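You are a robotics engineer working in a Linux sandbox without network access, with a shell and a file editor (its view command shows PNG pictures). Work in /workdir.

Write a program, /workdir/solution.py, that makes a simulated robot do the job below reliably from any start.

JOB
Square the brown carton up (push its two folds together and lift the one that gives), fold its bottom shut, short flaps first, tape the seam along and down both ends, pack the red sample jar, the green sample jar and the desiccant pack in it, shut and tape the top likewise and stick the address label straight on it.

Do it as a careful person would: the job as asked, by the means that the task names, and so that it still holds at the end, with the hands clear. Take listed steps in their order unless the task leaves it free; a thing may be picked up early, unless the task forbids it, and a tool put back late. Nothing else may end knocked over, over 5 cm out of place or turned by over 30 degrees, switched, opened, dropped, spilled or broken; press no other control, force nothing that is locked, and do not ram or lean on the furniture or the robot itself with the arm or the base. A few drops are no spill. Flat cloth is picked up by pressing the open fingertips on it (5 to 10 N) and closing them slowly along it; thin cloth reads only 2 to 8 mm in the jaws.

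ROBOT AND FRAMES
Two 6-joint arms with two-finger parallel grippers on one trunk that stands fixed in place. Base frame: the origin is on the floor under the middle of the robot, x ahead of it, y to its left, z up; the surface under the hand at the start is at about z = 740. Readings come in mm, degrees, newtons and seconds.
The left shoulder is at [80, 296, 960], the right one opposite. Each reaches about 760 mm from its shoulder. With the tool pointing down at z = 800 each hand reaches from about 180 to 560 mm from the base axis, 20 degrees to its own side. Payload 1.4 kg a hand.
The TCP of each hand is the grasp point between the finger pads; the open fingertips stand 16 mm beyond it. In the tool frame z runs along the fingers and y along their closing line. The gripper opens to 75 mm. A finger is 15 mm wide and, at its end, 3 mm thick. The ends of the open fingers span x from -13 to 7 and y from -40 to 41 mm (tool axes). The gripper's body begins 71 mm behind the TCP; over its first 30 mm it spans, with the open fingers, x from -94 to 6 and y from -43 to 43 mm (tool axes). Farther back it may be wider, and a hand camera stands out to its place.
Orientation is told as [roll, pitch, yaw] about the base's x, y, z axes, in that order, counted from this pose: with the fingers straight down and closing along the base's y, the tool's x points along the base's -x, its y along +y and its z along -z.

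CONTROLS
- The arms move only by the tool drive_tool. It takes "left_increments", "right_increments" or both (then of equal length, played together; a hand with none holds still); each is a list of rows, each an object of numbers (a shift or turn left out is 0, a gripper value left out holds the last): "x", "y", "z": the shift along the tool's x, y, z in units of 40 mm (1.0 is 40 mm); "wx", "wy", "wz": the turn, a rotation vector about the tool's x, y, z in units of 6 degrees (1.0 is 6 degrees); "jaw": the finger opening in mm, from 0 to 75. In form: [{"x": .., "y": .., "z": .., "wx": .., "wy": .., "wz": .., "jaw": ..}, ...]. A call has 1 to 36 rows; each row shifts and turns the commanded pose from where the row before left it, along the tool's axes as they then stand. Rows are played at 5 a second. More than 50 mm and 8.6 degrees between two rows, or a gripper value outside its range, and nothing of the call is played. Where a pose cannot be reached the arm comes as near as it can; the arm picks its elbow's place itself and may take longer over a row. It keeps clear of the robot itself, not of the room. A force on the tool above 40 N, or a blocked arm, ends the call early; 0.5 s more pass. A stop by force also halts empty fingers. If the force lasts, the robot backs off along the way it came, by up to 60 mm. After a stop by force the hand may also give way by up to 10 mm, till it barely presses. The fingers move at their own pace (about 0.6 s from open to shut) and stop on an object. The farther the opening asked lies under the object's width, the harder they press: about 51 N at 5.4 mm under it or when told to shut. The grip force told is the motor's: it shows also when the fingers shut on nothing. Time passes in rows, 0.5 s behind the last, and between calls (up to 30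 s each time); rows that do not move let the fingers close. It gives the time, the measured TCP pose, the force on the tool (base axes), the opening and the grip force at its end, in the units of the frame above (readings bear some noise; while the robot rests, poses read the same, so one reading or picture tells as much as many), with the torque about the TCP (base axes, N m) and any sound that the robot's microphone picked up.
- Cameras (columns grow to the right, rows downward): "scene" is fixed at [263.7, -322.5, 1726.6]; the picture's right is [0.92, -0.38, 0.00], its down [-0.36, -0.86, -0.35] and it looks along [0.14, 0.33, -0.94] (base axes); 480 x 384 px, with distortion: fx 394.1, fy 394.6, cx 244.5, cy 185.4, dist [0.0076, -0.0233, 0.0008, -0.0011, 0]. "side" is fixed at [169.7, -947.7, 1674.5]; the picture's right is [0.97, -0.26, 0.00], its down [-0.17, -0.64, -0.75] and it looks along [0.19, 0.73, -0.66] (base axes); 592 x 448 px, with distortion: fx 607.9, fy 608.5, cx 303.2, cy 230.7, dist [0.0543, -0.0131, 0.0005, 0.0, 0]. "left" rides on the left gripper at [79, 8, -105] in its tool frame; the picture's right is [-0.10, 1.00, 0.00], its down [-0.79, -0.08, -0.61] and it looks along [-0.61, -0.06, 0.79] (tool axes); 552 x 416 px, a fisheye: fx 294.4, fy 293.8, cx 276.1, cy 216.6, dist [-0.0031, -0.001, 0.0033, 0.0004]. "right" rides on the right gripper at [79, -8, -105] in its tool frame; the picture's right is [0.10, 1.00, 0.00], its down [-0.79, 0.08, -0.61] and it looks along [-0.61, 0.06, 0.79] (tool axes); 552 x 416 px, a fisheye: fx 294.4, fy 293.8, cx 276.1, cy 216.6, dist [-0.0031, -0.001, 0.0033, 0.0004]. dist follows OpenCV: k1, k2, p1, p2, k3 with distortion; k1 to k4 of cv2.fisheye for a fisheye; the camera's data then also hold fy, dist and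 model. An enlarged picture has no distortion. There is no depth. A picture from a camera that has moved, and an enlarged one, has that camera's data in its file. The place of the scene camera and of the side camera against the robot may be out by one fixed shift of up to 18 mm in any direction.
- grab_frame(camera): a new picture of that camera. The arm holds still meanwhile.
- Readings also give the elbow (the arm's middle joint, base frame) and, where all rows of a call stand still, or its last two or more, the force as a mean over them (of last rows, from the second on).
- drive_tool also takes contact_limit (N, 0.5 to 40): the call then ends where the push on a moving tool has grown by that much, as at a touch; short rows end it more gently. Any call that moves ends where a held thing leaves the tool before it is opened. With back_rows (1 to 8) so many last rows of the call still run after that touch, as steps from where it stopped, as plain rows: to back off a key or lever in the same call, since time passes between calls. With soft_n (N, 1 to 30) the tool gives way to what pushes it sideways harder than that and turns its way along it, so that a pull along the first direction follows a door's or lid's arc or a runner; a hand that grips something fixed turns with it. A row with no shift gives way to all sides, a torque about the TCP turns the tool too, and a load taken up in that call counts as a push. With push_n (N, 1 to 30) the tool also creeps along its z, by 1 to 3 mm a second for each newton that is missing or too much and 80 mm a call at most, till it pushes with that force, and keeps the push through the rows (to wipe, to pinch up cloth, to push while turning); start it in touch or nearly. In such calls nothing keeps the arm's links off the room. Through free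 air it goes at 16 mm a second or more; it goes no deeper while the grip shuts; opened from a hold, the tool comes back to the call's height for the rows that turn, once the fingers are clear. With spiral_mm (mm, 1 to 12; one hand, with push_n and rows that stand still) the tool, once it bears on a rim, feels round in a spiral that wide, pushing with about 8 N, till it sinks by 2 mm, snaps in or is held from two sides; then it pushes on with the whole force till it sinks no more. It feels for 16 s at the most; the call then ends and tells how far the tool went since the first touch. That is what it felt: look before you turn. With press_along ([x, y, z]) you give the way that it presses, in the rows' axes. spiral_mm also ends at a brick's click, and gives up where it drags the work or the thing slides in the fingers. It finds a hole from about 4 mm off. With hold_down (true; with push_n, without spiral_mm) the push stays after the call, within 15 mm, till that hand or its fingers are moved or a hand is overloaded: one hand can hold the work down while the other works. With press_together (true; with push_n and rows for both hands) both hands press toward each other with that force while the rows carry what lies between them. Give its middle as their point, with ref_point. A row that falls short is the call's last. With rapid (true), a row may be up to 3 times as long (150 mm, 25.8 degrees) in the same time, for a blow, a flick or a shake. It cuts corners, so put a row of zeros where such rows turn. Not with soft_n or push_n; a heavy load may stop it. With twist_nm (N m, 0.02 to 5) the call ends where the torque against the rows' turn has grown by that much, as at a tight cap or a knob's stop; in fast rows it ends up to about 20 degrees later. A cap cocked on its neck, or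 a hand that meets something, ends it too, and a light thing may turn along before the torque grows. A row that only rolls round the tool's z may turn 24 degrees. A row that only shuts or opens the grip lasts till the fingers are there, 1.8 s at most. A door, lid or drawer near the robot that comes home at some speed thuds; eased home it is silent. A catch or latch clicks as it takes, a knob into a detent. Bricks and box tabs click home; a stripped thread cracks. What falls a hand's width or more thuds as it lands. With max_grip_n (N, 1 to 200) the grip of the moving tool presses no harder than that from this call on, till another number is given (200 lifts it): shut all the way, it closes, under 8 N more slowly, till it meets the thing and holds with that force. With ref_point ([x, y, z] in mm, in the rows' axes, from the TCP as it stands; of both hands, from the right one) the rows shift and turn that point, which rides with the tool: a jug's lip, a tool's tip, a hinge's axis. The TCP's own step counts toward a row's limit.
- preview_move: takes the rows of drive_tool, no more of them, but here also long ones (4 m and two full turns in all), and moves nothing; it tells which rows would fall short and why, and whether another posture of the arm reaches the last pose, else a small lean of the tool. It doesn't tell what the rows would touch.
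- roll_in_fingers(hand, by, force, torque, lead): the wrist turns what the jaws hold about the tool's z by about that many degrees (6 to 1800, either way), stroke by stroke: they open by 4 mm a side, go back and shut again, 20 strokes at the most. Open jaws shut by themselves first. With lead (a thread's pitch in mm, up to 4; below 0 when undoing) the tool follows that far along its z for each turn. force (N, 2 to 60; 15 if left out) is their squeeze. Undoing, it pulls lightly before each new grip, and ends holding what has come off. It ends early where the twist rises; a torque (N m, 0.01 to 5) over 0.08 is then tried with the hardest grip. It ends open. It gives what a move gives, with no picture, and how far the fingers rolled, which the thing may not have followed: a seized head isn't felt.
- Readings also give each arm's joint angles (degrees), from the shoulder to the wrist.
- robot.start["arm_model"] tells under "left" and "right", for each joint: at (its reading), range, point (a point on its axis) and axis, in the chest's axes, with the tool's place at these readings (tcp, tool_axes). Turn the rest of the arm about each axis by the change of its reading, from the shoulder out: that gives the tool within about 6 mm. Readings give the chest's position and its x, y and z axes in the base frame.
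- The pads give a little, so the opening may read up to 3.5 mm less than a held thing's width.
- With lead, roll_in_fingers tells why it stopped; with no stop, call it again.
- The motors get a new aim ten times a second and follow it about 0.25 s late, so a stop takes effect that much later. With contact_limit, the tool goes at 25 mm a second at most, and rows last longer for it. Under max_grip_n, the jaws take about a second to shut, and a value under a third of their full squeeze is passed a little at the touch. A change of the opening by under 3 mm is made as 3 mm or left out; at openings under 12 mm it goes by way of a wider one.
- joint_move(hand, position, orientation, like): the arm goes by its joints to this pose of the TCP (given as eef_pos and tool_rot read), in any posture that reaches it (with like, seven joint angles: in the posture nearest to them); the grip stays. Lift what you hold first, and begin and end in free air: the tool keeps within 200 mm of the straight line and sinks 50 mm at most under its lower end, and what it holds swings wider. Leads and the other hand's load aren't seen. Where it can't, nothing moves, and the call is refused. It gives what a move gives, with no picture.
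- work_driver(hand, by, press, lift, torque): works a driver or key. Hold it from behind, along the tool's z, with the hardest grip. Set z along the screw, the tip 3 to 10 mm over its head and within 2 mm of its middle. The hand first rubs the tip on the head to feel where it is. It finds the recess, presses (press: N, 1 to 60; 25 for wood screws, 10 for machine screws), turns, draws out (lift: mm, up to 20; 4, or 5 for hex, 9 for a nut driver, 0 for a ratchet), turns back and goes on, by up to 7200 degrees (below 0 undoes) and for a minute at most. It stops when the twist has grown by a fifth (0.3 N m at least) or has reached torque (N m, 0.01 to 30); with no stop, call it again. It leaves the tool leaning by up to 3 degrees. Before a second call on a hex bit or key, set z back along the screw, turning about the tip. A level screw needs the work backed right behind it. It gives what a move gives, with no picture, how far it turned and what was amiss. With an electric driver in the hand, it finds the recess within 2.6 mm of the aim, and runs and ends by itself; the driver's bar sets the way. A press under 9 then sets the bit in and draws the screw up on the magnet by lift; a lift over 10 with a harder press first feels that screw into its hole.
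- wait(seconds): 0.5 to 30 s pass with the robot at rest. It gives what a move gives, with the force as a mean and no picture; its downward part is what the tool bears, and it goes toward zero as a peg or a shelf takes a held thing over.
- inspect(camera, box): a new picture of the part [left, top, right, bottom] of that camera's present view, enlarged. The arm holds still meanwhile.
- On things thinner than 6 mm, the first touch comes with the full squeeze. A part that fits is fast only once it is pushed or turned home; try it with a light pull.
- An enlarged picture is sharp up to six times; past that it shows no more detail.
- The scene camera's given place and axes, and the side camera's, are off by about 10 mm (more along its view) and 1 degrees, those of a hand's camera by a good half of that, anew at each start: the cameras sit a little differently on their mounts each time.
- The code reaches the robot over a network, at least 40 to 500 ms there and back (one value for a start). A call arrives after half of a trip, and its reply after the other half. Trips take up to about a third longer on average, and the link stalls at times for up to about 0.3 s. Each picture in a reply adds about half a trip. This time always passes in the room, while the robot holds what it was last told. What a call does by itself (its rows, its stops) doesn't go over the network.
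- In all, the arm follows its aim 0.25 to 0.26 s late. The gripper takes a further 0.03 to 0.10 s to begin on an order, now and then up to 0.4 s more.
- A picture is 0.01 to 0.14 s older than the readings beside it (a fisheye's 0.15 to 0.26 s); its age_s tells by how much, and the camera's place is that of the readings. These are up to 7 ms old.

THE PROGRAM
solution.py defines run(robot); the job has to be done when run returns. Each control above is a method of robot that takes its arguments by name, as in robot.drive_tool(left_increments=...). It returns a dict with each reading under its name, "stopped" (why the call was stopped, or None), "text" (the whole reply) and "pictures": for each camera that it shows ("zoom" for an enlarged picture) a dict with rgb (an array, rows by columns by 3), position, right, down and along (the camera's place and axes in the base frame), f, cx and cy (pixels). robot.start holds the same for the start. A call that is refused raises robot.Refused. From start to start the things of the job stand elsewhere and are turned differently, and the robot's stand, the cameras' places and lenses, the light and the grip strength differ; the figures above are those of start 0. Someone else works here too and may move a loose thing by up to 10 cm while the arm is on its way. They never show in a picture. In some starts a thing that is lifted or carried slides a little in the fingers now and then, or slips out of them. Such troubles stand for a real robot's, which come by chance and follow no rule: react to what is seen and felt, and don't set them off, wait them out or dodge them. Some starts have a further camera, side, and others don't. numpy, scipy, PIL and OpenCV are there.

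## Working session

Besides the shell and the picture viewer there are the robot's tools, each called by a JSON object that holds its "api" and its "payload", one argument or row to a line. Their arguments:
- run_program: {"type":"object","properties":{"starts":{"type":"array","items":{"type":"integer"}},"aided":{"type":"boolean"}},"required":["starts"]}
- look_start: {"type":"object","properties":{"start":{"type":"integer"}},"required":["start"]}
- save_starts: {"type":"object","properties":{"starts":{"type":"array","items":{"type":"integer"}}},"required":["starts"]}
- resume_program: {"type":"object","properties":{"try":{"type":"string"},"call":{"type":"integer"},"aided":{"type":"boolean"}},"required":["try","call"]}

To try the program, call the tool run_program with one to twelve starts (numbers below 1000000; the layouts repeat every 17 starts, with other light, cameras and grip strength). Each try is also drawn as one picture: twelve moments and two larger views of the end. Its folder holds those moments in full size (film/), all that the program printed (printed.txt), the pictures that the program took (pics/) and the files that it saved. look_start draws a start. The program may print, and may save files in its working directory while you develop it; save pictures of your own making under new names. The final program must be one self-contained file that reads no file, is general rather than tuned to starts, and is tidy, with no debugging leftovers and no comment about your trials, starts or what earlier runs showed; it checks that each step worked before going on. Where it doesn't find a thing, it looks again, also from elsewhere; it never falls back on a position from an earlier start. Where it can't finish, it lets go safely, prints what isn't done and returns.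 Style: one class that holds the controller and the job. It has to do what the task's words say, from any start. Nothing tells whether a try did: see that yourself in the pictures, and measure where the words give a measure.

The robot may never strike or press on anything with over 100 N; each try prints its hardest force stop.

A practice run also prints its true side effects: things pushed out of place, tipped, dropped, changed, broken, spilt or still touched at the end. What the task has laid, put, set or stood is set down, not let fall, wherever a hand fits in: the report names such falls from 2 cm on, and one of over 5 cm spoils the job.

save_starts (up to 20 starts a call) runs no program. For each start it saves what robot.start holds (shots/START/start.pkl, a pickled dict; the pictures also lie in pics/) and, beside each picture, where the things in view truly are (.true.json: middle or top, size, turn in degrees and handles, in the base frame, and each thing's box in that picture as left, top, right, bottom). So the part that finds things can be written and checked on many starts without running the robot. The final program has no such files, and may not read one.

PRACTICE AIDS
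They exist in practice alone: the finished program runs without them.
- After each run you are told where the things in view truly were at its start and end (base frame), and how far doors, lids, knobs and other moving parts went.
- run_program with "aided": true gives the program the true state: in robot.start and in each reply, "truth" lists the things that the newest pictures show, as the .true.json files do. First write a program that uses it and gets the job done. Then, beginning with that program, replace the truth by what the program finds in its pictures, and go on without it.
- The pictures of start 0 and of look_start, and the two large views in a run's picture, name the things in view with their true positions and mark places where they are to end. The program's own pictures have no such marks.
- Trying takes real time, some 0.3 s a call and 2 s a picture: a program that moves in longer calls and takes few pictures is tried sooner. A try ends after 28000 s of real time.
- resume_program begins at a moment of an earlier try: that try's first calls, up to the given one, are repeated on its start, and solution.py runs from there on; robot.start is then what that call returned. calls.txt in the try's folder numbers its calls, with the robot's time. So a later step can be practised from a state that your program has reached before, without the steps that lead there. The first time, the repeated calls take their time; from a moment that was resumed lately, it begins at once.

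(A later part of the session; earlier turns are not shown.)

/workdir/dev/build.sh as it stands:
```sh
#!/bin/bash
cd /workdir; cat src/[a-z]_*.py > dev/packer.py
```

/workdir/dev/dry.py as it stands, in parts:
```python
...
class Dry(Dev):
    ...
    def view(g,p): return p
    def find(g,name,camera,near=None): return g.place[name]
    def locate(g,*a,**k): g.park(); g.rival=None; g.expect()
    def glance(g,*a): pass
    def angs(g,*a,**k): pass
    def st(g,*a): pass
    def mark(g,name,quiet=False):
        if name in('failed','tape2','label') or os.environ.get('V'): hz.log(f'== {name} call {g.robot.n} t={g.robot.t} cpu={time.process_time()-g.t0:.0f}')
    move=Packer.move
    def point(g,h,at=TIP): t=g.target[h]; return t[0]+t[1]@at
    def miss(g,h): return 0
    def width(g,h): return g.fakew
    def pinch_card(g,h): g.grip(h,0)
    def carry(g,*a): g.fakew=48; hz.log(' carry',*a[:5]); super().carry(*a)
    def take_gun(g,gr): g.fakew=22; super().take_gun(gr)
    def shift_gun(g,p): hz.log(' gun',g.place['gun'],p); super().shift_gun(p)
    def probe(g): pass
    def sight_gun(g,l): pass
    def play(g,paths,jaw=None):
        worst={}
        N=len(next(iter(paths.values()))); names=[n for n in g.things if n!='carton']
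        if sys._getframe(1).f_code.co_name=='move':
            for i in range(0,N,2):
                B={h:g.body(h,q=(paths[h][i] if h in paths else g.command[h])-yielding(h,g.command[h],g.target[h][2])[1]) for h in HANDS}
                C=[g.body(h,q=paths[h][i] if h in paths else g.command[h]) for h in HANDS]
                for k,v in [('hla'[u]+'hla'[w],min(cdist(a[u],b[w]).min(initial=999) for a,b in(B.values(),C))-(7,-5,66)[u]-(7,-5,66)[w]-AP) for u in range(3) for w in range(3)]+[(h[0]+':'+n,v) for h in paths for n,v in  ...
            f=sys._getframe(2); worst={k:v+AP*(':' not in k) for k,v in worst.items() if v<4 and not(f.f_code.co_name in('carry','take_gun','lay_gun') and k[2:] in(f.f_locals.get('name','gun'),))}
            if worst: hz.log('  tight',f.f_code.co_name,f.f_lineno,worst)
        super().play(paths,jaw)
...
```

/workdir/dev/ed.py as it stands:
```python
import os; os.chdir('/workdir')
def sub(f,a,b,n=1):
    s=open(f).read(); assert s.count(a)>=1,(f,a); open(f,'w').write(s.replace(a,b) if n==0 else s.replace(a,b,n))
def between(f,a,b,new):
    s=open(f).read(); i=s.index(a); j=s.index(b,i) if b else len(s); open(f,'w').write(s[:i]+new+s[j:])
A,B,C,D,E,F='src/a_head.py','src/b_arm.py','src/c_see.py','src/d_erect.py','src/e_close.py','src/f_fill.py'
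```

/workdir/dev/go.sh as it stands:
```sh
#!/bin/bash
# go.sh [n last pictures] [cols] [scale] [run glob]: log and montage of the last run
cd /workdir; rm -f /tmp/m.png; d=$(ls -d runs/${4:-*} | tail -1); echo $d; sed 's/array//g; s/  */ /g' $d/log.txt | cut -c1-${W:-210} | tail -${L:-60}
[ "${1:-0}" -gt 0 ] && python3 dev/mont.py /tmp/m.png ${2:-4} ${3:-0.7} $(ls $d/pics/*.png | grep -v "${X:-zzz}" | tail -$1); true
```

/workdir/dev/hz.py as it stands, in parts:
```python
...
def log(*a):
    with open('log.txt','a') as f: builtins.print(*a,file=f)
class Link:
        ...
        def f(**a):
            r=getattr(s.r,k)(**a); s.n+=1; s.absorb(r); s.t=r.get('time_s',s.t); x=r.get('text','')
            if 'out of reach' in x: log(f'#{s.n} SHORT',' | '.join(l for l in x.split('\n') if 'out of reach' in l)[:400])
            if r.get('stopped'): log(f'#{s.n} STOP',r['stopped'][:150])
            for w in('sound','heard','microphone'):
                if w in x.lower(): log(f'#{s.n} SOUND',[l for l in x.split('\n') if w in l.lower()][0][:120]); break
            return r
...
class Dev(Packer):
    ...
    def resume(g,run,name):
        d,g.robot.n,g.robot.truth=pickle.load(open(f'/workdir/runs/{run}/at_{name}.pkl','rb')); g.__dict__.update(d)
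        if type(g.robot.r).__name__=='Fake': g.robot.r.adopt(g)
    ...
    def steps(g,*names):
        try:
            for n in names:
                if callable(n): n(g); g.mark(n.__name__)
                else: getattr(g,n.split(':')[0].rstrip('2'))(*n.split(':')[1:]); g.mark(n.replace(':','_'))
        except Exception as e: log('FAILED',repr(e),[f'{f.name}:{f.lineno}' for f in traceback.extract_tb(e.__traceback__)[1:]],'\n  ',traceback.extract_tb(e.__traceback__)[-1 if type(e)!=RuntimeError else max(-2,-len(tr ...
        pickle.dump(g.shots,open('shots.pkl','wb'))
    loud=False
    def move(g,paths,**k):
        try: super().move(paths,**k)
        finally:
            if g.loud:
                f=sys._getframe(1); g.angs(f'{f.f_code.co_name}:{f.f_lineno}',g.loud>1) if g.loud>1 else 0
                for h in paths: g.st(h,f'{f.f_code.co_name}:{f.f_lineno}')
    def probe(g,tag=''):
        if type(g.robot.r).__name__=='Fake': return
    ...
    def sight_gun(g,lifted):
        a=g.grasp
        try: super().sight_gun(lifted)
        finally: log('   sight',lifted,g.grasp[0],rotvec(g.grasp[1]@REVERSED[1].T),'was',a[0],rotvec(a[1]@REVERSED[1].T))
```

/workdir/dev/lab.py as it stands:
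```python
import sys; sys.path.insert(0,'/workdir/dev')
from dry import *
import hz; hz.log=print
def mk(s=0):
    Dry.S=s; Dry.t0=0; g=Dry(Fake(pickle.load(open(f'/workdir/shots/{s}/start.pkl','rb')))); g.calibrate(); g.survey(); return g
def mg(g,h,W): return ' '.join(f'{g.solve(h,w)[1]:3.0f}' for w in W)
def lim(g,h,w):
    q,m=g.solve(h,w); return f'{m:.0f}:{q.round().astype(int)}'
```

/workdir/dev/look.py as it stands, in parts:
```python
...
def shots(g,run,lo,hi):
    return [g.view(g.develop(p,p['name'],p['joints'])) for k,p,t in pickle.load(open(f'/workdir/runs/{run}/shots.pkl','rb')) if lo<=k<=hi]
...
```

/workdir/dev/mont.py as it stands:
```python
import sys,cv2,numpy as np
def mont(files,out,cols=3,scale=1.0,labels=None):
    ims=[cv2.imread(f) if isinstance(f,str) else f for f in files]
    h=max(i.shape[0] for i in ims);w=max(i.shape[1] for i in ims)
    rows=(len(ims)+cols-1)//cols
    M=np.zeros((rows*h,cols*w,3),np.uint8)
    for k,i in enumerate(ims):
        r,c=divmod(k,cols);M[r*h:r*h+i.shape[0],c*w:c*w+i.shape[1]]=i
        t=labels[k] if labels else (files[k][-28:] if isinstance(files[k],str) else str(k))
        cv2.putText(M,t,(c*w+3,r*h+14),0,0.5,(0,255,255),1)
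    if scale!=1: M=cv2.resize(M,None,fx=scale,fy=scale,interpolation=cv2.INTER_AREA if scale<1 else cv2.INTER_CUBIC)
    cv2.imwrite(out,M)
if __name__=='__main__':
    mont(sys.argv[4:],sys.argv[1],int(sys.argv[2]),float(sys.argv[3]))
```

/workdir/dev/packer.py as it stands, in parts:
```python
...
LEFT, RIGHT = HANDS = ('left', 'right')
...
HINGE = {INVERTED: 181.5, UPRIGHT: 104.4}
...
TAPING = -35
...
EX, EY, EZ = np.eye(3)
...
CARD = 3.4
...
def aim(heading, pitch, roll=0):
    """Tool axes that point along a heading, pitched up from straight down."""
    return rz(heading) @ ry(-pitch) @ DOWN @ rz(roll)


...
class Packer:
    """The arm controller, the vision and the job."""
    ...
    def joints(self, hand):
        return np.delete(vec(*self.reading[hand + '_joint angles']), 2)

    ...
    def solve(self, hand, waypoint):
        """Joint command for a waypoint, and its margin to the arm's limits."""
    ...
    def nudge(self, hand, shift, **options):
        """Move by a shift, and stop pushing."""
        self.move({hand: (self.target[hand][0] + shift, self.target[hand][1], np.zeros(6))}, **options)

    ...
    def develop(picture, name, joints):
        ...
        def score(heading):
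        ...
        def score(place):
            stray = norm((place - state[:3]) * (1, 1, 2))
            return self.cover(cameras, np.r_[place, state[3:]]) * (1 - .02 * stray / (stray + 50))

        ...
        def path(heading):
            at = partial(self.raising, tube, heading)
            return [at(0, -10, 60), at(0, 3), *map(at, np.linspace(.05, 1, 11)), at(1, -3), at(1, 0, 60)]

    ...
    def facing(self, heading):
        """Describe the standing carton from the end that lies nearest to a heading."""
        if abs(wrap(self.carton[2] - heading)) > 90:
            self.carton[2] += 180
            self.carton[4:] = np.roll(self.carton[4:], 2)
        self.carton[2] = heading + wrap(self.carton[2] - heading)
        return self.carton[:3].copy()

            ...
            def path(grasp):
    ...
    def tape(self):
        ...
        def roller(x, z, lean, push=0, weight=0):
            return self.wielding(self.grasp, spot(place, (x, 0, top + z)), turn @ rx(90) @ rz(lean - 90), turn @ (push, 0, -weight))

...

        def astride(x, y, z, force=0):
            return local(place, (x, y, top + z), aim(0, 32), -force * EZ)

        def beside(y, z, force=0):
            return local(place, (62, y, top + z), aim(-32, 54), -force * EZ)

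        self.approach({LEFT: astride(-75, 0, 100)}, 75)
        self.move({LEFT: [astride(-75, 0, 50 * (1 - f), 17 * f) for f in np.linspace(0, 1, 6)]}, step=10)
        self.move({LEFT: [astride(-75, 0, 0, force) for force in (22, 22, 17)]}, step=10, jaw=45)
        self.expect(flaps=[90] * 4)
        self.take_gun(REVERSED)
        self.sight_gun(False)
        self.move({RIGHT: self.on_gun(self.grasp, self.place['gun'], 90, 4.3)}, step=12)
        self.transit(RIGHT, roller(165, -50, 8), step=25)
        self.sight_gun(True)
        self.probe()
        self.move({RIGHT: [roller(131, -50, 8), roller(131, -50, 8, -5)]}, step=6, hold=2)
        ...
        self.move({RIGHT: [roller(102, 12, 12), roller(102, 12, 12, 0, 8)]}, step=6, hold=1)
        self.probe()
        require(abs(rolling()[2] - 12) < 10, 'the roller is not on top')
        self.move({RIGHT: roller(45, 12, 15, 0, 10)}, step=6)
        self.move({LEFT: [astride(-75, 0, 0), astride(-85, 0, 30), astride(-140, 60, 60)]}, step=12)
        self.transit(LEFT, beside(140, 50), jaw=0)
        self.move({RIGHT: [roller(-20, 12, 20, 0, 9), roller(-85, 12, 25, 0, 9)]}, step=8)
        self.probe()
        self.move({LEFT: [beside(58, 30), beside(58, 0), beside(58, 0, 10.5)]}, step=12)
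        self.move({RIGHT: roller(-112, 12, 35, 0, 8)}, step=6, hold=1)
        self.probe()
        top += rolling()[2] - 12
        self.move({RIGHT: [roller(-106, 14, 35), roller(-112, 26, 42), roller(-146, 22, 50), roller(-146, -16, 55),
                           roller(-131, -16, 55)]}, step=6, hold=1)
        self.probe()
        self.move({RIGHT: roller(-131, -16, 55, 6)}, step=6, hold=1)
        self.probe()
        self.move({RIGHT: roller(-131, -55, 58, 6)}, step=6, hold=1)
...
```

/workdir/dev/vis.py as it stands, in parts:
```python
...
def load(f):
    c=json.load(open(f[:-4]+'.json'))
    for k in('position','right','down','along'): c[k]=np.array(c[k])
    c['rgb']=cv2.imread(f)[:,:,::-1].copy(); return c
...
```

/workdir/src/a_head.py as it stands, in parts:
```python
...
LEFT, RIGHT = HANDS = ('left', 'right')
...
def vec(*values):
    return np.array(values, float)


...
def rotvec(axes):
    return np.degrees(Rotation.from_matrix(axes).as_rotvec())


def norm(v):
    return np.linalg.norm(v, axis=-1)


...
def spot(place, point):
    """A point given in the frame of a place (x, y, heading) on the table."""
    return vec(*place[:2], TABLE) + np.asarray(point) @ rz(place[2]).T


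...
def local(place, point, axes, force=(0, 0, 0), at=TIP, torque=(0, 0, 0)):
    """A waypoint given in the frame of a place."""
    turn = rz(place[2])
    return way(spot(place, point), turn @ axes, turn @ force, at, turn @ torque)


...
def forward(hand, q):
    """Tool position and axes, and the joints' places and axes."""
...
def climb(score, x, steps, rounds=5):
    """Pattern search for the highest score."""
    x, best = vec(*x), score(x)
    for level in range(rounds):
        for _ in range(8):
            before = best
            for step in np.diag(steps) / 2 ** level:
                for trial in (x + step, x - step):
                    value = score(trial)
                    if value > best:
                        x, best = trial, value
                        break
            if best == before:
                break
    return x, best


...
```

{"api": "resume_program", "payload": {
  "try": "067_start0",
  "call": 200,
  "aided": true
}}

```text
start 0: the program ran to its end; ended at 389 s after 11 calls; force stops 0; side effects: parcel back bottom is still touched; parcel front bottom is still touched; parcel gun is still touched; picture: runs/070_start0/film.png
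truly, at the start (base frame, mm): brown carton middle [412.0, -70.0, 742.0], turned -90.0 degrees; red sample jar middle [300.0, 237.0, 760.0], turned 121.0 degrees; brown carton inside top [367.0, -70.0, 823.0], turned -90.0 degrees; green sample jar middle [424.0, 189.0, 760.0], turned -6.0 degrees; desiccant pack middle [430.0, 304.0, 752.0], turned -174.0 degrees; address label middle [527.0, 190.0, 815.0], turned -90.0 degrees; brown carton left bottom flap middle [325.0, -35.0, 748.0], turned to 0.0 degrees (shut 90.0, open 0.0); brown carton front bottom flap middle [321.0, -70.0, 742.0], turned to 0.0 degrees (shut 90.0, open 0.0); brown carton left wall middle [412.0, -35.0, 748.0], turned to 2.0 degrees (shut 90.0, open 0.0); brown carton back bottom flap middle [321.0, -230.0, 751.0], turned to 0.0 degrees (shut 90.0, open 0.0); brown carton right bottom flap middle [324.0, -265.0, 745.0], turned to -0.0 degrees (shut 90.0, open 0.0); brown carton back wall middle [412.0, -230.0, 751.0], turned to 178.0 degrees (shut 90.0, open 0.0); brown carton left top flap middle [499.0, -35.0, 748.0], turned to 0.0 degrees (shut 90.0, open 0.0); brown carton front top flap middle [503.0, -70.0, 742.0], turned to 0.0 degrees (shut 90.0, open 0.0); brown carton right wall middle [412.0, -265.0, 745.0], turned to 2.0 degrees (shut 90.0, open 0.0); brown carton back top flap middle [503.0, -230.0, 751.0], turned to 0.0 degrees (shut 90.0, open 0.0)
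truly, at the end (base frame, mm): brown carton middle [411.0, -194.0, 871.0], turned -33.0 degrees; brown carton inside top [455.0, -125.0, 916.0], turned -33.0 degrees; green sample jar middle [424.0, 189.0, 760.0], turned -6.0 degrees; desiccant pack middle [430.0, 304.0, 752.0], turned -174.0 degrees; address label middle [527.0, 190.0, 815.0], turned -90.0 degrees; brown carton left bottom flap middle [392.0, -86.0, 918.0], turned to 90.0 degrees (shut 90.0, open 0.0); brown carton left wall middle [359.0, -63.0, 871.0], turned to 88.1 degrees (shut 90.0, open 0.0); blue tape gun middle [444.0, -583.0, 769.0], turned 24.0 degrees; brown carton front bottom flap middle [433.0, -160.0, 922.0], turned to 90.3 degrees (shut 90.0, open 0.0); brown carton back bottom flap middle [482.0, -93.0, 922.0], turned to 90.3 degrees (shut 90.0, open 0.0); brown carton back wall middle [503.0, -59.0, 871.0], turned to 91.9 degrees (shut 90.0, open 0.0); brown carton left top flap middle [359.0, -63.0, 784.0], turned to 0.0 degrees (shut 90.0, open 0.0); brown carton right bottom flap middle [522.0, -166.0, 918.0], turned to 90.0 degrees (shut 90.0, open 0.0); brown carton front top flap middle [412.0, -193.0, 780.0], turned to 0.9 degrees (shut 90.0, open 0.0); brown carton right wall middle [556.0, -189.0, 871.0], turned to 88.1 degrees (shut 90.0, open 0.0); brown carton right top flap middle [556.0, -189.0, 784.0], turned to -0.0 degrees (shut 90.0, open 0.0)
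truly, parts that move: brown carton left bottom flap turns from 90 (shut) to 0 (open) degrees: 0 at the start, 0 to 90 on the way, 90 at the end; brown carton front bottom flap turns from 90 (shut) to 0 (open) degrees: 0 at the start, 0 to 90.3 on the way, 90.3 at the end; brown carton left wall turns from 90 (shut) to 0 (open) degrees: 2 at the start, 2 to 88.8 on the way, 88.1 at the end; brown carton back bottom flap turns from 90 (shut) to 0 (open) degrees: 0 at the start, 0 to 90.3 on the way, 90.3 at the end; brown carton right bottom flap turns from 90 (shut) to 0 (open) degrees: -0 at the start, -0 to 90 on the way, 90 at the end; brown carton back wall turns from 90 (shut) to 0 (open) degrees: 178 at the start, 91.2 to 178 on the way, 91.9 at the end; brown carton left top flap turns from 90 (shut) to 0 (open) degrees: 0 at the start, 0 to 0 on the way, 0 at the end; brown carton front top flap turns from 90 (shut) to 0 (open) degrees: 0 at the start, 0 to 1 on the way, 0.9 at the end
```

```bash
cd /workdir; bash dev/go.sh 1 1 1.3
```

```text
runs/070_start0
 sight False [35. 0. 0.] [ 0. 0.4 -0. ] was [35. 0. 0.] [ 0. 0.4 -0. ]
FAILED TypeError("can't multiply sequence by non-int of type 'tuple'") ['tape:1439', 'sight_gun:86', 'sight_gun:1383', 'climb:252', 'score:1380', 'grasp:1377'] 
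 return shift + x * (1, 1, not lifted), ry(x[2] * lifted) @ turn
== failed call 211 t=388.4
```

View /tmp/m.png

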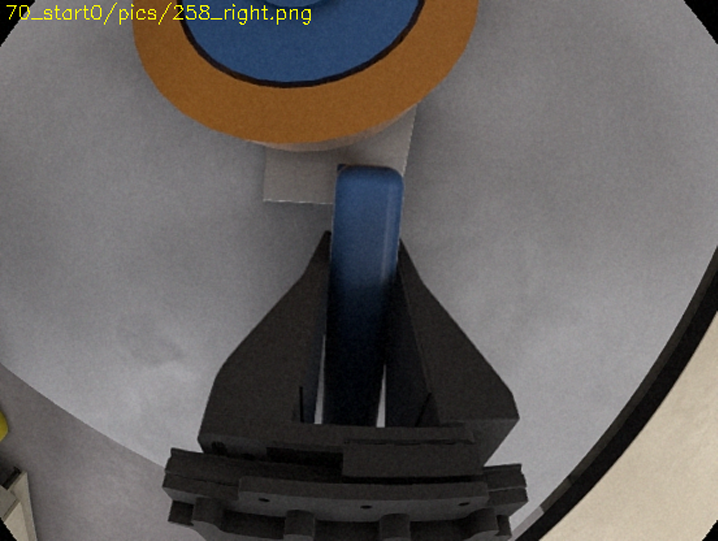

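```bash
cd /workdir; python3 - <<'E'
import sys; sys.path.insert(0,'dev')
from ed import *
sub(A,"    x, best = vec(*x), score(x)\n","    x = vec(*x)\n    best = score(x)\n")
E
bash dev/build.sh; cat > /tmp/t.py <<'E'
import sys; sys.path.insert(0,'/workdir/dev')
from hz import *
from lab import mk
import json
from PIL import Image
g=mk(0); g.resume('070_start0','failed')
n,p,T=pickle.load(open('/workdir/runs/070_start0/shots.pkl','rb'))[-1]
g.shoot=lambda h:g.develop(p,p['name'],p['joints']); g.view=lambda p:Packer.view(g,p)
Dev.sight_gun(g,False)
gr=g.grasp
g.resume('069_start0','pre'); g.grasp=gr
j=json.load(open('/workdir/runs/069_start0/pics/263_right.json'))
p=j|{'rgb':np.array(Image.open('/workdir/runs/069_start0/pics/263_right.png').convert('RGB')),'name':RIGHT,'joints':g.joints(RIGHT)}
p['dist']=np.array(p['dist'])
Dev.sight_gun(g,True)
E
python3 /tmp/t.py
```

```text
   sight False [35.8  0.2  6.9] [ 0.   0.4 -0. ] was [35.  0.  0.] [ 0.   0.4 -0. ]
   sight True [36.5 -1.3  6.9] [ 0.   0.4 -0. ] was [35.8  0.2  6.9] [ 0.   0.4 -0. ]
```

{"api": "resume_program", "payload": {
  "try": "067_start0",
  "call": 200,
  "aided": true
}}

```text
start 0: the program ran to its end; ended at 431 s after 26 calls; force stops 0; side effects: parcel gun is still touched; picture: runs/071_start0/film.png
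truly, at the start (base frame, mm): brown carton middle [412.0, -70.0, 742.0], turned -90.0 degrees; red sample jar middle [300.0, 237.0, 760.0], turned 121.0 degrees; brown carton inside top [367.0, -70.0, 823.0], turned -90.0 degrees; green sample jar middle [424.0, 189.0, 760.0], turned -6.0 degrees; desiccant pack middle [430.0, 304.0, 752.0], turned -174.0 degrees; address label middle [527.0, 190.0, 815.0], turned -90.0 degrees; brown carton left bottom flap middle [325.0, -35.0, 748.0], turned to 0.0 degrees (shut 90.0, open 0.0); brown carton front bottom flap middle [321.0, -70.0, 742.0], turned to 0.0 degrees (shut 90.0, open 0.0); brown carton left wall middle [412.0, -35.0, 748.0], turned to 2.0 degrees (shut 90.0, open 0.0); brown carton back bottom flap middle [321.0, -230.0, 751.0], turned to 0.0 degrees (shut 90.0, open 0.0); brown carton right bottom flap middle [324.0, -265.0, 745.0], turned to -0.0 degrees (shut 90.0, open 0.0); brown carton back wall middle [412.0, -230.0, 751.0], turned to 178.0 degrees (shut 90.0, open 0.0); brown carton left top flap middle [499.0, -35.0, 748.0], turned to 0.0 degrees (shut 90.0, open 0.0); brown carton front top flap middle [503.0, -70.0, 742.0], turned to 0.0 degrees (shut 90.0, open 0.0); brown carton right wall middle [412.0, -265.0, 745.0], turned to 2.0 degrees (shut 90.0, open 0.0); brown carton back top flap middle [503.0, -230.0, 751.0], turned to 0.0 degrees (shut 90.0, open 0.0)
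truly, at the end (base frame, mm): brown carton middle [410.0, -194.0, 871.0], turned -32.0 degrees; red sample jar middle [300.0, 237.0, 760.0], turned 121.0 degrees; brown carton inside top [454.0, -125.0, 916.0], turned -32.0 degrees; green sample jar middle [424.0, 189.0, 760.0], turned -6.0 degrees; desiccant pack middle [430.0, 304.0, 752.0], turned -174.0 degrees; address label middle [527.0, 190.0, 815.0], turned -90.0 degrees; brown carton back bottom flap middle [481.0, -93.0, 922.0], turned to 90.3 degrees (shut 90.0, open 0.0); brown carton right bottom flap middle [522.0, -166.0, 918.0], turned to 90.0 degrees (shut 90.0, open 0.0); blue tape gun middle [379.0, -80.0, 1085.0], turned -38.0 degrees; brown carton back wall middle [503.0, -59.0, 871.0], turned to 92.1 degrees (shut 90.0, open 0.0); brown carton right wall middle [555.0, -189.0, 871.0], turned to 87.9 degrees (shut 90.0, open 0.0); brown carton front bottom flap middle [432.0, -160.0, 922.0], turned to 90.2 degrees (shut 90.0, open 0.0); brown carton left bottom flap middle [392.0, -87.0, 918.0], turned to 90.0 degrees (shut 90.0, open 0.0); brown carton right top flap middle [555.0, -189.0, 784.0], turned to -0.0 degrees (shut 90.0, open 0.0); brown carton left wall middle [358.0, -64.0, 871.0], turned to 87.9 degrees (shut 90.0, open 0.0); brown carton front top flap middle [411.0, -193.0, 780.0], turned to 1.2 degrees (shut 90.0, open 0.0)
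truly, parts that move: brown carton left bottom flap turns from 90 (shut) to 0 (open) degrees: 0 at the start, 0 to 90 on the way, 90 at the end; brown carton front bottom flap turns from 90 (shut) to 0 (open) degrees: 0 at the start, 0 to 90.3 on the way, 90.2 at the end; brown carton left wall turns from 90 (shut) to 0 (open) degrees: 2 at the start, 2 to 88.8 on the way, 87.9 at the end; brown carton back bottom flap turns from 90 (shut) to 0 (open) degrees: 0 at the start, 0 to 90.3 on the way, 90.3 at the end; brown carton right bottom flap turns from 90 (shut) to 0 (open) degrees: -0 at the start, -0 to 90 on the way, 90 at the end; brown carton back wall turns from 90 (shut) to 0 (open) degrees: 178 at the start, 91.2 to 178 on the way, 92.1 at the end; brown carton left top flap turns from 90 (shut) to 0 (open) degrees: 0 at the start, 0 to 0 on the way, 0 at the end; brown carton front top flap turns from 90 (shut) to 0 (open) degrees: 0 at the start, 0 to 1.2 on the way, 1.2 at the end
```

```bash
cd /workdir; bash dev/go.sh 3 3 0.9
```

```text
runs/071_start0
 sight False [37.6 0.9 8.8] [ 0. -0.1 0. ] was [35. 0. 0.] [ 0. -0.1 0. ]
 sight True [37.6 -1.3 8.8] [ 0. -0.4 0. ] was [37.6 0.9 8.8] [ 0. -0.1 0. ]
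#215 probe tape:1444 bbf=90 fbf=90 lbf=90 rbf=90 [ 449.3 -130.8 -32.4] z=871 tilt=90?
#215 l tip=[388.8 -91.2 926.9] e=[-0.3 0.8 2.2] er=[ 0.4 0.6 -0.2] F=[-1.7 3.4 17.2] w=45.9
#215 r tip=[ 598.9 -222.9 1060.4] e=[ 0.7 -0.8 -11.6] er=[ 0. 1.8 -0.3] F=[-0.2 0.5 -5.7] w=21.8
 roller,centre,handle [162.9 -2.6 -61.3] [197.3 -1.1 85.5] [168.7 0.1 176.4] z axis [-0. -1. 0.]
 TRUE centre,handle [200.9 -5.4 89.1] [171.8 -2.3 179.1] tilt 89 yaw -45.0 -32.0
#216 SOUND heard: rip
#217 SOUND heard: rip
#219 SOUND heard: rip
#220 probe tape:1449 bbf=90 fbf=90 lbf=90 rbf=90 [ 449.3 -130.8 -32.4] z=871 tilt=90?
#220 l tip=[388.3 -91.7 927.4] e=[-0.8 0.3 2.6] er=[ 0.2 0.4 -0.2] F=[ 1.1 -0.7 18. ] w=45.6
#220 r tip=[ 534.8 -178. 1131.5] e=[ 2.4 0.4 -2.1] er=[-0.1 0.2 0. ] F=[4. 0.1 6.6] w=21.8
 roller,centre,handle [103.2 1. 9.8] [123.7 1.5 159.2] [ 86.7 1.8 247. ] z axis [ 0. -1. 0.]
 TRUE centre,handle [125.5 -1.8 159.1] [ 89.3 1.5 247.1] tilt 89 yaw -39.0 -32.0
#221 SOUND heard: rip
#224 SOUND heard: rip, rip, rip, rip
#225 probe tape:1455 bbf=90 fbf=90 lbf=90 rbf=90 rw=88 [ 449.3 -130.3 -32.4] z=871 tilt=90
#225 l tip=[582. -49.1 979. ] e=[1.1 2. 4. ] er=[-0.3 -0.2 0.4] F=[-6. 2.9 -1.5] w=0.0
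#225 r tip=[ 342. -54. 1125.4] e=[ 1.9 -3.1 -0.9] er=[-0.9 -0.3 -0.8] F=[ 2. -0.2 5.8] w=21.8
 roller,centre,handle [-79.1 -4. 11.8] [-95.2 -2.5 161.7] [-152.2 -1. 238. ] z axis [-0. -1. 0.]
 TRUE centre,handle [-90.4 -1.6 160.1] [-146.5 3.4 236.1] tilt 88 yaw -38.0 -32.0
#226 STOP stopped in row 16 (left hand): the arm was blocked (hand on something outside); the commanded pose is now the measured one
FAILED RuntimeError('stopped in row 16 (left hand): the arm was blocked (hand on something outside); the commanded pose is now the measured one') ['tape:1456', 'move:67', 'move:384', 'play:358', 'drive:342'] 
 self.drive(**arguments)
== failed call 226 t=430.7
```

View /tmp/m.png

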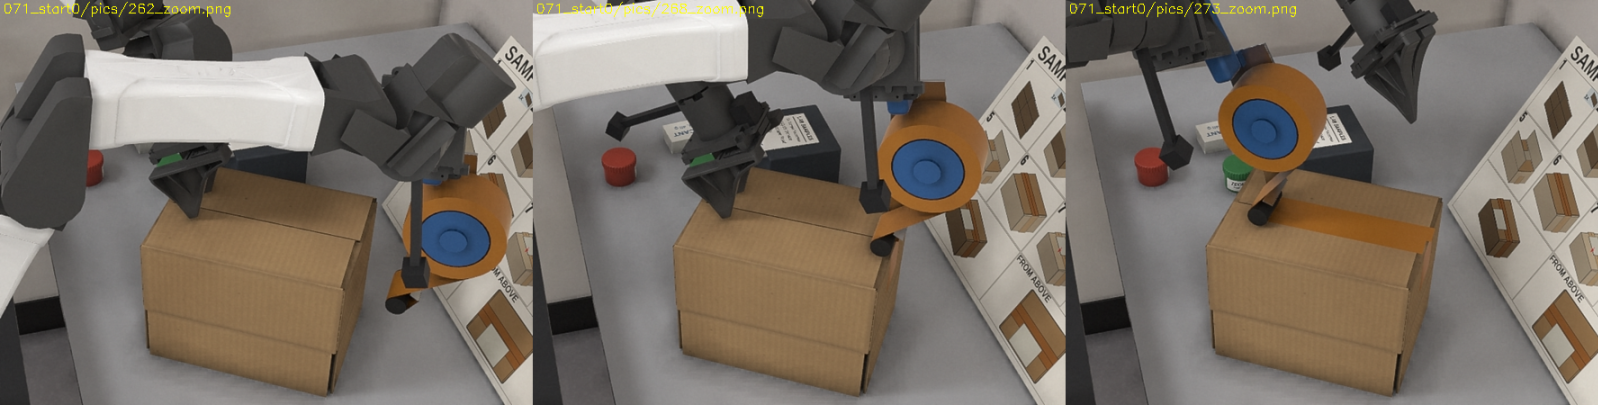

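```bash
cd /workdir; cat > solution.py <<'E'
import sys; sys.path.insert(0,'/workdir/dev')
from hz import *
def t(g):
    place, top = g.facing(TAPING), HINGE[g.stance] + CARD
    g.nudge(RIGHT,(0,0,1))
    def off():
        a,b=forward(LEFT,g.command[LEFT]),forward(LEFT,g.joints(LEFT)); return f'{norm(a[0]-b[0]):.0f} mm {norm(rotvec(a[1].T@b[1])):.1f} deg {g.command[LEFT]-g.joints(LEFT)}'
    def beside(y, z, force=0): return local(place, (62, y, top + z), aim(-32, 54), -force * EZ)
    for name,seq in(('slow',[[f] for f in(4,6,8,9,10,11,12,13,14)]),('one',[[8]]),('one',[[9]]),('one',[[10]]),('two',[[6],[12]]),('over',[[13,12.5]]),('hold',[[12,12,12,12]])):
        g.move({LEFT:[beside(58,10),beside(58,0)]})
        for fs in seq:
            try: g.move({LEFT:[beside(58,0,f) for f in fs]},step=12); log(name,fs,off(),g.point(LEFT)-spot(place,(62,58,top)),g.reading['left_ft_force'])
            except RuntimeError as e: log(name,fs,'stop'); break
def run(robot):
    g=Dev(robot); g.resume('071_start0','failed')
    g.steps(t)
E
python3 dev/dry.py 0 | tail -3
```

```text
two [12] 0 mm 0.0 deg [ 0.  0. -0.  0.  0.  0.] [0. 0. 0.] [0, 0, 0]
over [13, 12.5] 0 mm 0.0 deg [ 0.  0. -0.  0.  0.  0.] [0. 0. 0.] [0, 0, 0]
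hold [12, 12, 12, 12] 0 mm 0.0 deg [ 0. -0. -0.  0.  0.  0.] [0. 0. 0.] [0, 0, 0]
```

{"api": "resume_program", "payload": {
  "try": "071_start0",
  "call": 226
}}

```text
start 0: the program ran to its end; ended at 463 s after 24 calls; force stops 0; side effects: parcel back is still touched; parcel back bottom is still touched; picture: runs/072_start0/film.png
truly, at the start (base frame, mm): brown carton middle [412.0, -70.0, 742.0], turned -90.0 degrees; red sample jar middle [300.0, 237.0, 760.0], turned 121.0 degrees; brown carton inside top [367.0, -70.0, 823.0], turned -90.0 degrees; green sample jar middle [424.0, 189.0, 760.0], turned -6.0 degrees; desiccant pack middle [430.0, 304.0, 752.0], turned -174.0 degrees; address label middle [527.0, 190.0, 815.0], turned -90.0 degrees; brown carton left bottom flap middle [325.0, -35.0, 748.0], turned to 0.0 degrees (shut 90.0, open 0.0); brown carton front bottom flap middle [321.0, -70.0, 742.0], turned to 0.0 degrees (shut 90.0, open 0.0); brown carton left wall middle [412.0, -35.0, 748.0], turned to 2.0 degrees (shut 90.0, open 0.0); brown carton back bottom flap middle [321.0, -230.0, 751.0], turned to 0.0 degrees (shut 90.0, open 0.0); brown carton right bottom flap middle [324.0, -265.0, 745.0], turned to -0.0 degrees (shut 90.0, open 0.0); brown carton back wall middle [412.0, -230.0, 751.0], turned to 178.0 degrees (shut 90.0, open 0.0); brown carton left top flap middle [499.0, -35.0, 748.0], turned to 0.0 degrees (shut 90.0, open 0.0); brown carton front top flap middle [503.0, -70.0, 742.0], turned to 0.0 degrees (shut 90.0, open 0.0); brown carton right wall middle [412.0, -265.0, 745.0], turned to 2.0 degrees (shut 90.0, open 0.0); brown carton back top flap middle [503.0, -230.0, 751.0],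 turned to 0.0 degrees (shut 90.0, open 0.0)
truly, at the end (base frame, mm): brown carton middle [408.0, -213.0, 871.0], turned -33.0 degrees; red sample jar middle [300.0, 237.0, 760.0], turned 121.0 degrees; brown carton inside top [452.0, -145.0, 916.0], turned -33.0 degrees; green sample jar middle [424.0, 189.0, 760.0], turned -6.0 degrees; desiccant pack middle [430.0, 304.0, 752.0], turned -174.0 degrees; address label middle [527.0, 190.0, 815.0], turned -90.0 degrees; brown carton back bottom flap middle [485.0, -107.0, 946.0], turned to 53.2 degrees (shut 90.0, open 0.0); brown carton back wall middle [502.0, -80.0, 871.0], turned to 92.4 degrees (shut 90.0, open 0.0); brown carton right bottom flap middle [520.0, -187.0, 919.0], turned to 89.3 degrees (shut 90.0, open 0.0); brown carton right wall middle [553.0, -210.0, 871.0], turned to 87.6 degrees (shut 90.0, open 0.0); brown carton front bottom flap middle [426.0, -186.0, 947.0], turned to 52.9 degrees (shut 90.0, open 0.0); brown carton left bottom flap middle [390.0, -106.0, 919.0], turned to 88.8 degrees (shut 90.0, open 0.0); brown carton back top flap middle [503.0, -79.0, 780.0], turned to -1.4 degrees (shut 90.0, open 0.0); brown carton left wall middle [357.0, -83.0, 871.0], turned to 87.6 degrees (shut 90.0, open 0.0); brown carton right top flap middle [553.0, -210.0, 784.0], turned to -0.0 degrees (shut 90.0, open 0.0); brown carton front top flap middle [408.0, -213.0, 780.0], turned to 1.5 degrees (shut 90.0, open 0.0)
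truly, parts that move: brown carton left bottom flap turns from 90 (shut) to 0 (open) degrees: 0 at the start, 0 to 90 on the way, 88.8 at the end; brown carton front bottom flap turns from 90 (shut) to 0 (open) degrees: 0 at the start, 0 to 90.3 on the way, 52.9 at the end; brown carton left wall turns from 90 (shut) to 0 (open) degrees: 2 at the start, 2 to 88.8 on the way, 87.6 at the end; brown carton back bottom flap turns from 90 (shut) to 0 (open) degrees: 0 at the start, 0 to 90.3 on the way, 53.2 at the end; brown carton right bottom flap turns from 90 (shut) to 0 (open) degrees: -0 at the start, -0 to 90 on the way, 89.3 at the end; brown carton back wall turns from 90 (shut) to 0 (open) degrees: 178 at the start, 91.2 to 178 on the way, 92.4 at the end; brown carton left top flap turns from 90 (shut) to 0 (open) degrees: 0 at the start, 0 to 0 on the way, 0 at the end; brown carton front top flap turns from 90 (shut) to 0 (open) degrees: 0 at the start, 0 to 3.2 on the way, 1.5 at the end
```

```bash
cd /workdir; bash dev/go.sh 0; cat runs/072_start0/printed.txt | tail -5; ls runs/072_start0/pics | tail -5
```

```text
runs/072_start0
slow [4] 53 mm 4.6 deg [-0.3 1.9 5.4 -2.2 0.4 -3.4] [-7.9 0.2 16.8] [6.3, -4.3, 4.3]
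slow [6] 71 mm 7.3 deg [-0.3 2.8 6. -0.5 0.7 -3.4] [-8.1 0.9 15.6] [2.1, -1.9, 4.7]
slow [8] 87 mm 10.4 deg [-0.4 4. 5.4 2. 0.9 -3.5] [-9.3 1.3 13.1] [5.9, -3.9, 9.3]
slow [9] 95 mm 11.9 deg [-0.5 4.5 5.4 3. 1. -3.5] [-10.4 1. 11.5] [4.6, -3.3, 8.0]
slow [10] 100 mm 12.3 deg [-0.2 5. 5.8 2.6 1.2 -3.5] [-11.7 6.7 8.4] [4.1, -0.9, 8.8]
slow [11] 107 mm 13.2 deg [-0.2 5.5 6.2 2.5 1.4 -3.4] [-14.1 8.8 7.9] [-0.9, 0.7, 8.3]
slow [12] 117 mm 15.0 deg [-0.2 6.4 5.8 3.8 1.6 -3.5] [-15. 9.2 8.9] [2.2, -0.9, 13.0]
slow [13] 125 mm 16.7 deg [-0.2 7. 5.8 4.9 1.9 -3.4] [-15.2 9.4 8.9] [4.4, 0.0, 12.4]
slow [14] 133 mm 18.2 deg [-0.2 8. 5.2 6.1 1.9 -3.5] [-16.5 11. 9. ] [4.5, -0.2, 14.7]
one [8] 84 mm 10.2 deg [-0.6 3.7 5.4 2.1 0.8 -3.6] [-10.4 -0.4 9.8] [-2.6, 2.3, 4.5]
one [9] 95 mm 11.3 deg [-0.6 3.9 6.8 1.6 1.2 -3.4] [-11.9 -0.1 11.5] [-3.7, 2.8, 5.6]
one [10] 102 mm 13.8 deg [-0.5 5.1 5. 4.8 1.6 -3.5] [-10.9 0.1 10. ] [5.9, -4.0, 8.8]
two [6] 67 mm 6.3 deg [-0.5 2.6 6.2 -1.6 0.6 -3.7] [-12.3 1.3 11.6] [0.5, 0.6, 5.8]
two [12] 121 mm 16.4 deg [-0.6 5.8 6.3 5.4 2. -3.6] [-13.1 0.4 10.6] [6.5, -3.5, 10.5]
#248 STOP stopped in row 7 (left hand): the arm was blocked (hand on something outside); the commanded pose is now the measured one
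over [13, 12.5] stop
#250 STOP stopped in row 9 (left hand): the arm was blocked (hand on something outside); the commanded pose is now the measured one
hold [12, 12, 12, 12] stop
== t call 250 t=462.9ls: cannot access 'runs/072_start0/pics': No such file or directory
```

View /workdir/runs/072_start0/film.png

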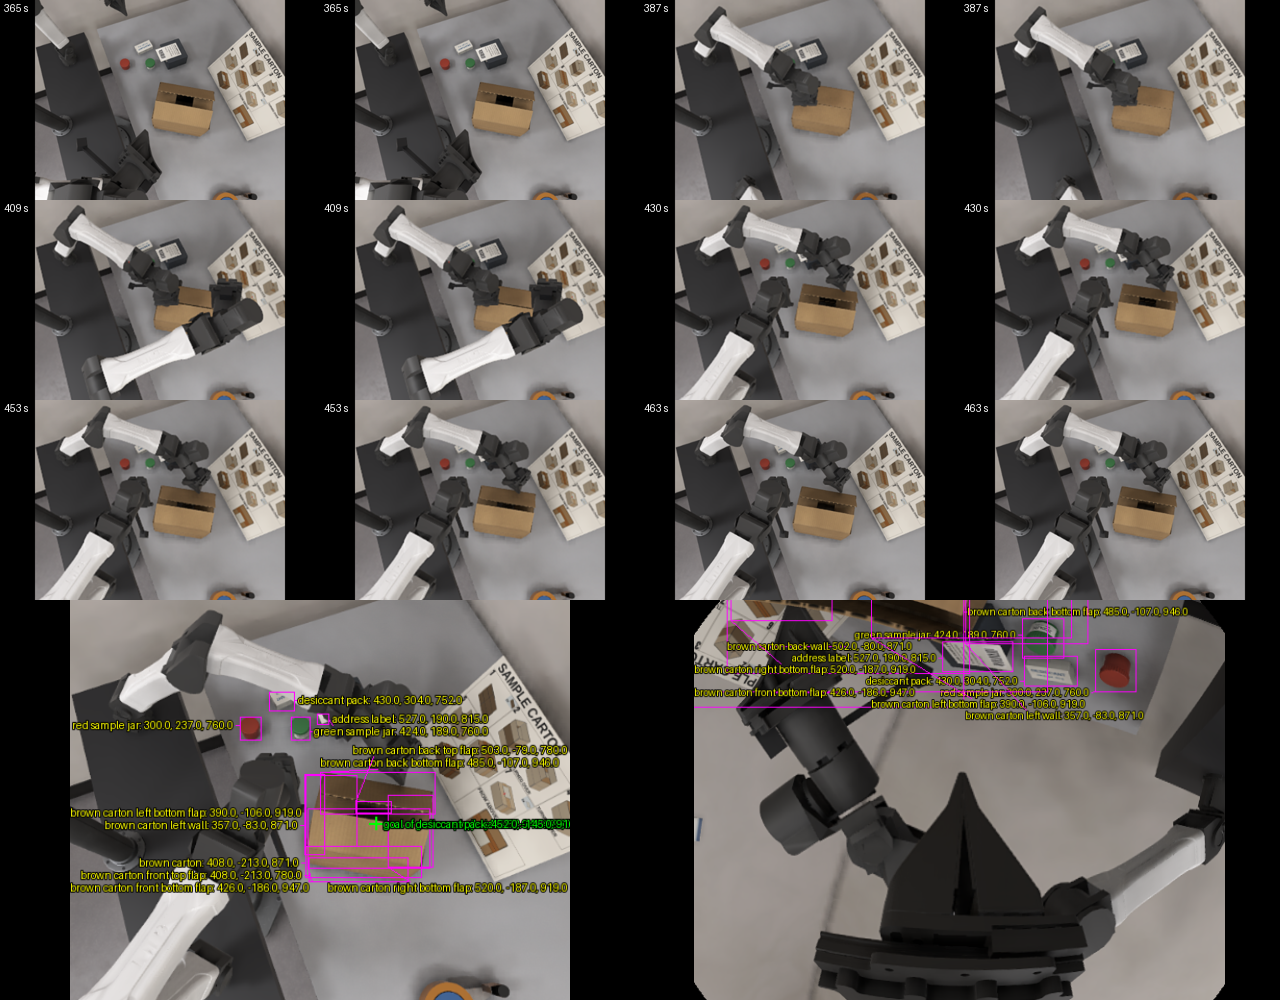

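```bash
cd /workdir
python3 - <<'E'
import sys; sys.path.insert(0,'dev')
from ed import *
sub(E,"""        self.move({LEFT: [astride(-75, 0, 50 * (1 - f), 17 * f) for f in np.linspace(0, 1, 6)]}, step=10)
""","""        for shares in ((0, .2, .4), (.6, .8, 1)):
            self.move({LEFT: [astride(-75, 0, 50 * (1 - f), 17 * f) for f in shares]}, step=10)
""")
sub(E,"""beside(58, 0), beside(58, 0, 10.5)]}, step=12)
        self.move({RIGHT: roller(-112, 12, 35, 0, 8)}, step=6, hold=1)""","""beside(58, 0), beside(58, 0, 6)]}, step=12)
        self.move({LEFT: beside(58, 0, 12), RIGHT: roller(-112, 12, 35, 0, 8)}, step=6, hold=1)""")
sub('dev/dry.py',"    move=Packer.move\n","""    def move(g,paths,**k):
        def off(h,w): return norm(forward(h,g.solve(h,w)[0])[0]-forward(h,g.solve(h,(*w[:2],np.zeros(6)))[0])[0])
        for h,p in paths.items():
            o=[off(h,w) for w in (p if isinstance(p,list) else [p])]; f=sys._getframe(1)
            if max(o)-off(h,g.target[h])>85 or o[-1]>128: hz.log('  OFFSET',f.f_code.co_name,f.f_lineno,h,round(off(h,g.target[h])),round(max(o)),round(o[-1]))
        Packer.move(g,paths,**k)
""")
sub('dev/dry.py',"f=sys._getframe(2); worst","f=sys._getframe(3); worst")
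E
bash dev/build.sh
cat > solution.py <<'E'
import sys; sys.path.insert(0,'/workdir/dev')
from hz import *
def run(robot):
    g=Dev(robot)
    g.steps('calibrate','survey','square_up','stand_up','fold_short','fold_far','fold_near','press_long','tape','turn_over','pack:red','pack:green','pack:pack','fold_short2','fold_far2','fold_near2','press_long2','tape2')
E
cp solution.py dev/full.py; python3 dev/dry.py 0
cat > solution.py <<'E'
import sys; sys.path.insert(0,'/workdir/dev')
from hz import *
def run(robot):
    g=Dev(robot); g.resume('067_start0','200')
    g.steps('tape')
E
```

```text
-- start 0
 gun [ 347. -519.   10.] [ 360. -599.   25.]
 drag [ 412. -150.    0.] [ 430. -185.    0.]
  tight open_tube 1120 {'r:gun': 3}
  OFFSET open_tube 1124 right 65 133 133
  tight open_tube 1124 {'r:gun': 3}
  tight roll_flap 1288 {'hh': 6}
  tight roll_flap 1290 {'hh': -3}
  tight fold_far 1311 {'hh': -1}
  OFFSET fold_pair 1273 left 0 91 91
  tight fold_pair 1273 {'hh': 0}
  tight tape 1461 {'al': 14}
  tight tape 1470 {'al': 9}
  tight tape 1472 {'al': 9}
 carry red right 45 [300. 237.  60.] [ 514.  -171.3  -35. ]
 carry green left 40 [424. 189.   0.] [317.1   0.  -30. ]
 carry green right 10 [317.1   0.   60. ] [ 467.3 -138.6  -35. ]
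 carry pack left 10 [430. 304.   6.] [ 297.1   20.  -120. ]
 carry pack right 30 [297.1  20.   60. ] [455. -68.  90.]
  tight fold_pair 1273 {'hh': 9}
  tight roll_flap 1288 {'hh': 13}
  tight roll_flap 1290 {'hh': 6}
  tight fold_far 1311 {'hh': 9}
  OFFSET fold_pair 1273 left 0 93 93
  tight fold_pair 1273 {'hh': -2}
  tight tape 1446 {'r:placard': 1}
  tight tape 1453 {'hl': 13}
  OFFSET tape 1458 left 66 130 130
  tight tape 1461 {'al': 8}
  tight tape 1468 {'hl': 15}
  tight tape 1470 {'al': 7}
  tight tape 1472 {'al': 7}
== tape2 call 256 t=805 cpu=18
```

{"api": "resume_program", "payload": {
  "try": "067_start0",
  "call": 200,
  "aided": true
}}

```text
start 0: the program ran to its end; ended at 434 s after 28 calls; force stops 0; side effects: parcel back bottom is still touched; parcel gun is still touched; picture: runs/073_start0/film.png
truly, at the start (base frame, mm): brown carton middle [412.0, -70.0, 742.0], turned -90.0 degrees; red sample jar middle [300.0, 237.0, 760.0], turned 121.0 degrees; brown carton inside top [367.0, -70.0, 823.0], turned -90.0 degrees; green sample jar middle [424.0, 189.0, 760.0], turned -6.0 degrees; desiccant pack middle [430.0, 304.0, 752.0], turned -174.0 degrees; address label middle [527.0, 190.0, 815.0], turned -90.0 degrees; brown carton left bottom flap middle [325.0, -35.0, 748.0], turned to 0.0 degrees (shut 90.0, open 0.0); brown carton front bottom flap middle [321.0, -70.0, 742.0], turned to 0.0 degrees (shut 90.0, open 0.0); brown carton left wall middle [412.0, -35.0, 748.0], turned to 2.0 degrees (shut 90.0, open 0.0); brown carton back bottom flap middle [321.0, -230.0, 751.0], turned to 0.0 degrees (shut 90.0, open 0.0); brown carton right bottom flap middle [324.0, -265.0, 745.0], turned to -0.0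 degrees (shut 90.0, open 0.0); brown carton back wall middle [412.0, -230.0, 751.0], turned to 178.0 degrees (shut 90.0, open 0.0); brown carton left top flap middle [499.0, -35.0, 748.0], turned to 0.0 degrees (shut 90.0, open 0.0); brown carton front top flap middle [503.0, -70.0, 742.0], turned to 0.0 degrees (shut 90.0, open 0.0); brown carton right wall middle [412.0, -265.0, 745.0], turned to 2.0 degrees (shut 90.0, open 0.0); brown carton back top flap middle [503.0, -230.0, 751.0], turned to 0.0 degrees (shut 90.0, open 0.0)
truly, at the end (base frame, mm): brown carton middle [411.0, -194.0, 871.0], turned -32.0 degrees; red sample jar middle [300.0, 237.0, 760.0], turned 121.0 degrees; brown carton inside top [454.0, -125.0, 916.0], turned -32.0 degrees; green sample jar middle [424.0, 189.0, 760.0], turned -6.0 degrees; desiccant pack middle [430.0, 304.0, 752.0], turned -174.0 degrees; address label middle [527.0, 190.0, 815.0], turned -90.0 degrees; brown carton back bottom flap middle [481.0, -93.0, 922.0], turned to 90.3 degrees (shut 90.0, open 0.0); brown carton right bottom flap middle [522.0, -166.0, 918.0], turned to 90.0 degrees (shut 90.0, open 0.0); blue tape gun middle [335.0, -50.0, 1080.0], turned -37.0 degrees; brown carton back wall middle [503.0, -59.0, 871.0], turned to 92.2 degrees (shut 90.0, open 0.0); brown carton right wall middle [556.0, -189.0, 871.0], turned to 87.8 degrees (shut 90.0, open 0.0); brown carton front bottom flap middle [432.0, -159.0, 922.0], turned to 90.2 degrees (shut 90.0, open 0.0); brown carton left bottom flap middle [392.0, -87.0, 918.0], turned to 90.0 degrees (shut 90.0, open 0.0); brown carton right top flap middle [556.0, -189.0, 784.0], turned to -0.0 degrees (shut 90.0, open 0.0); brown carton left wall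 middle [358.0, -63.0, 871.0], turned to 87.8 degrees (shut 90.0, open 0.0); brown carton front top flap middle [411.0, -193.0, 780.0], turned to 1.1 degrees (shut 90.0, open 0.0)
truly, parts that move: brown carton left bottom flap turns from 90 (shut) to 0 (open) degrees: 0 at the start, 0 to 90 on the way, 90 at the end; brown carton front bottom flap turns from 90 (shut) to 0 (open) degrees: 0 at the start, 0 to 90.3 on the way, 90.2 at the end; brown carton left wall turns from 90 (shut) to 0 (open) degrees: 2 at the start, 2 to 88.8 on the way, 87.8 at the end; brown carton back bottom flap turns from 90 (shut) to 0 (open) degrees: 0 at the start, 0 to 90.3 on the way, 90.3 at the end; brown carton right bottom flap turns from 90 (shut) to 0 (open) degrees: -0 at the start, -0 to 90 on the way, 90 at the end; brown carton back wall turns from 90 (shut) to 0 (open) degrees: 178 at the start, 91.2 to 178 on the way, 92.2 at the end; brown carton left top flap turns from 90 (shut) to 0 (open) degrees: 0 at the start, 0 to 0 on the way, 0 at the end; brown carton front top flap turns from 90 (shut) to 0 (open) degrees: 0 at the start, 0 to 1.2 on the way, 1.1 at the end
```

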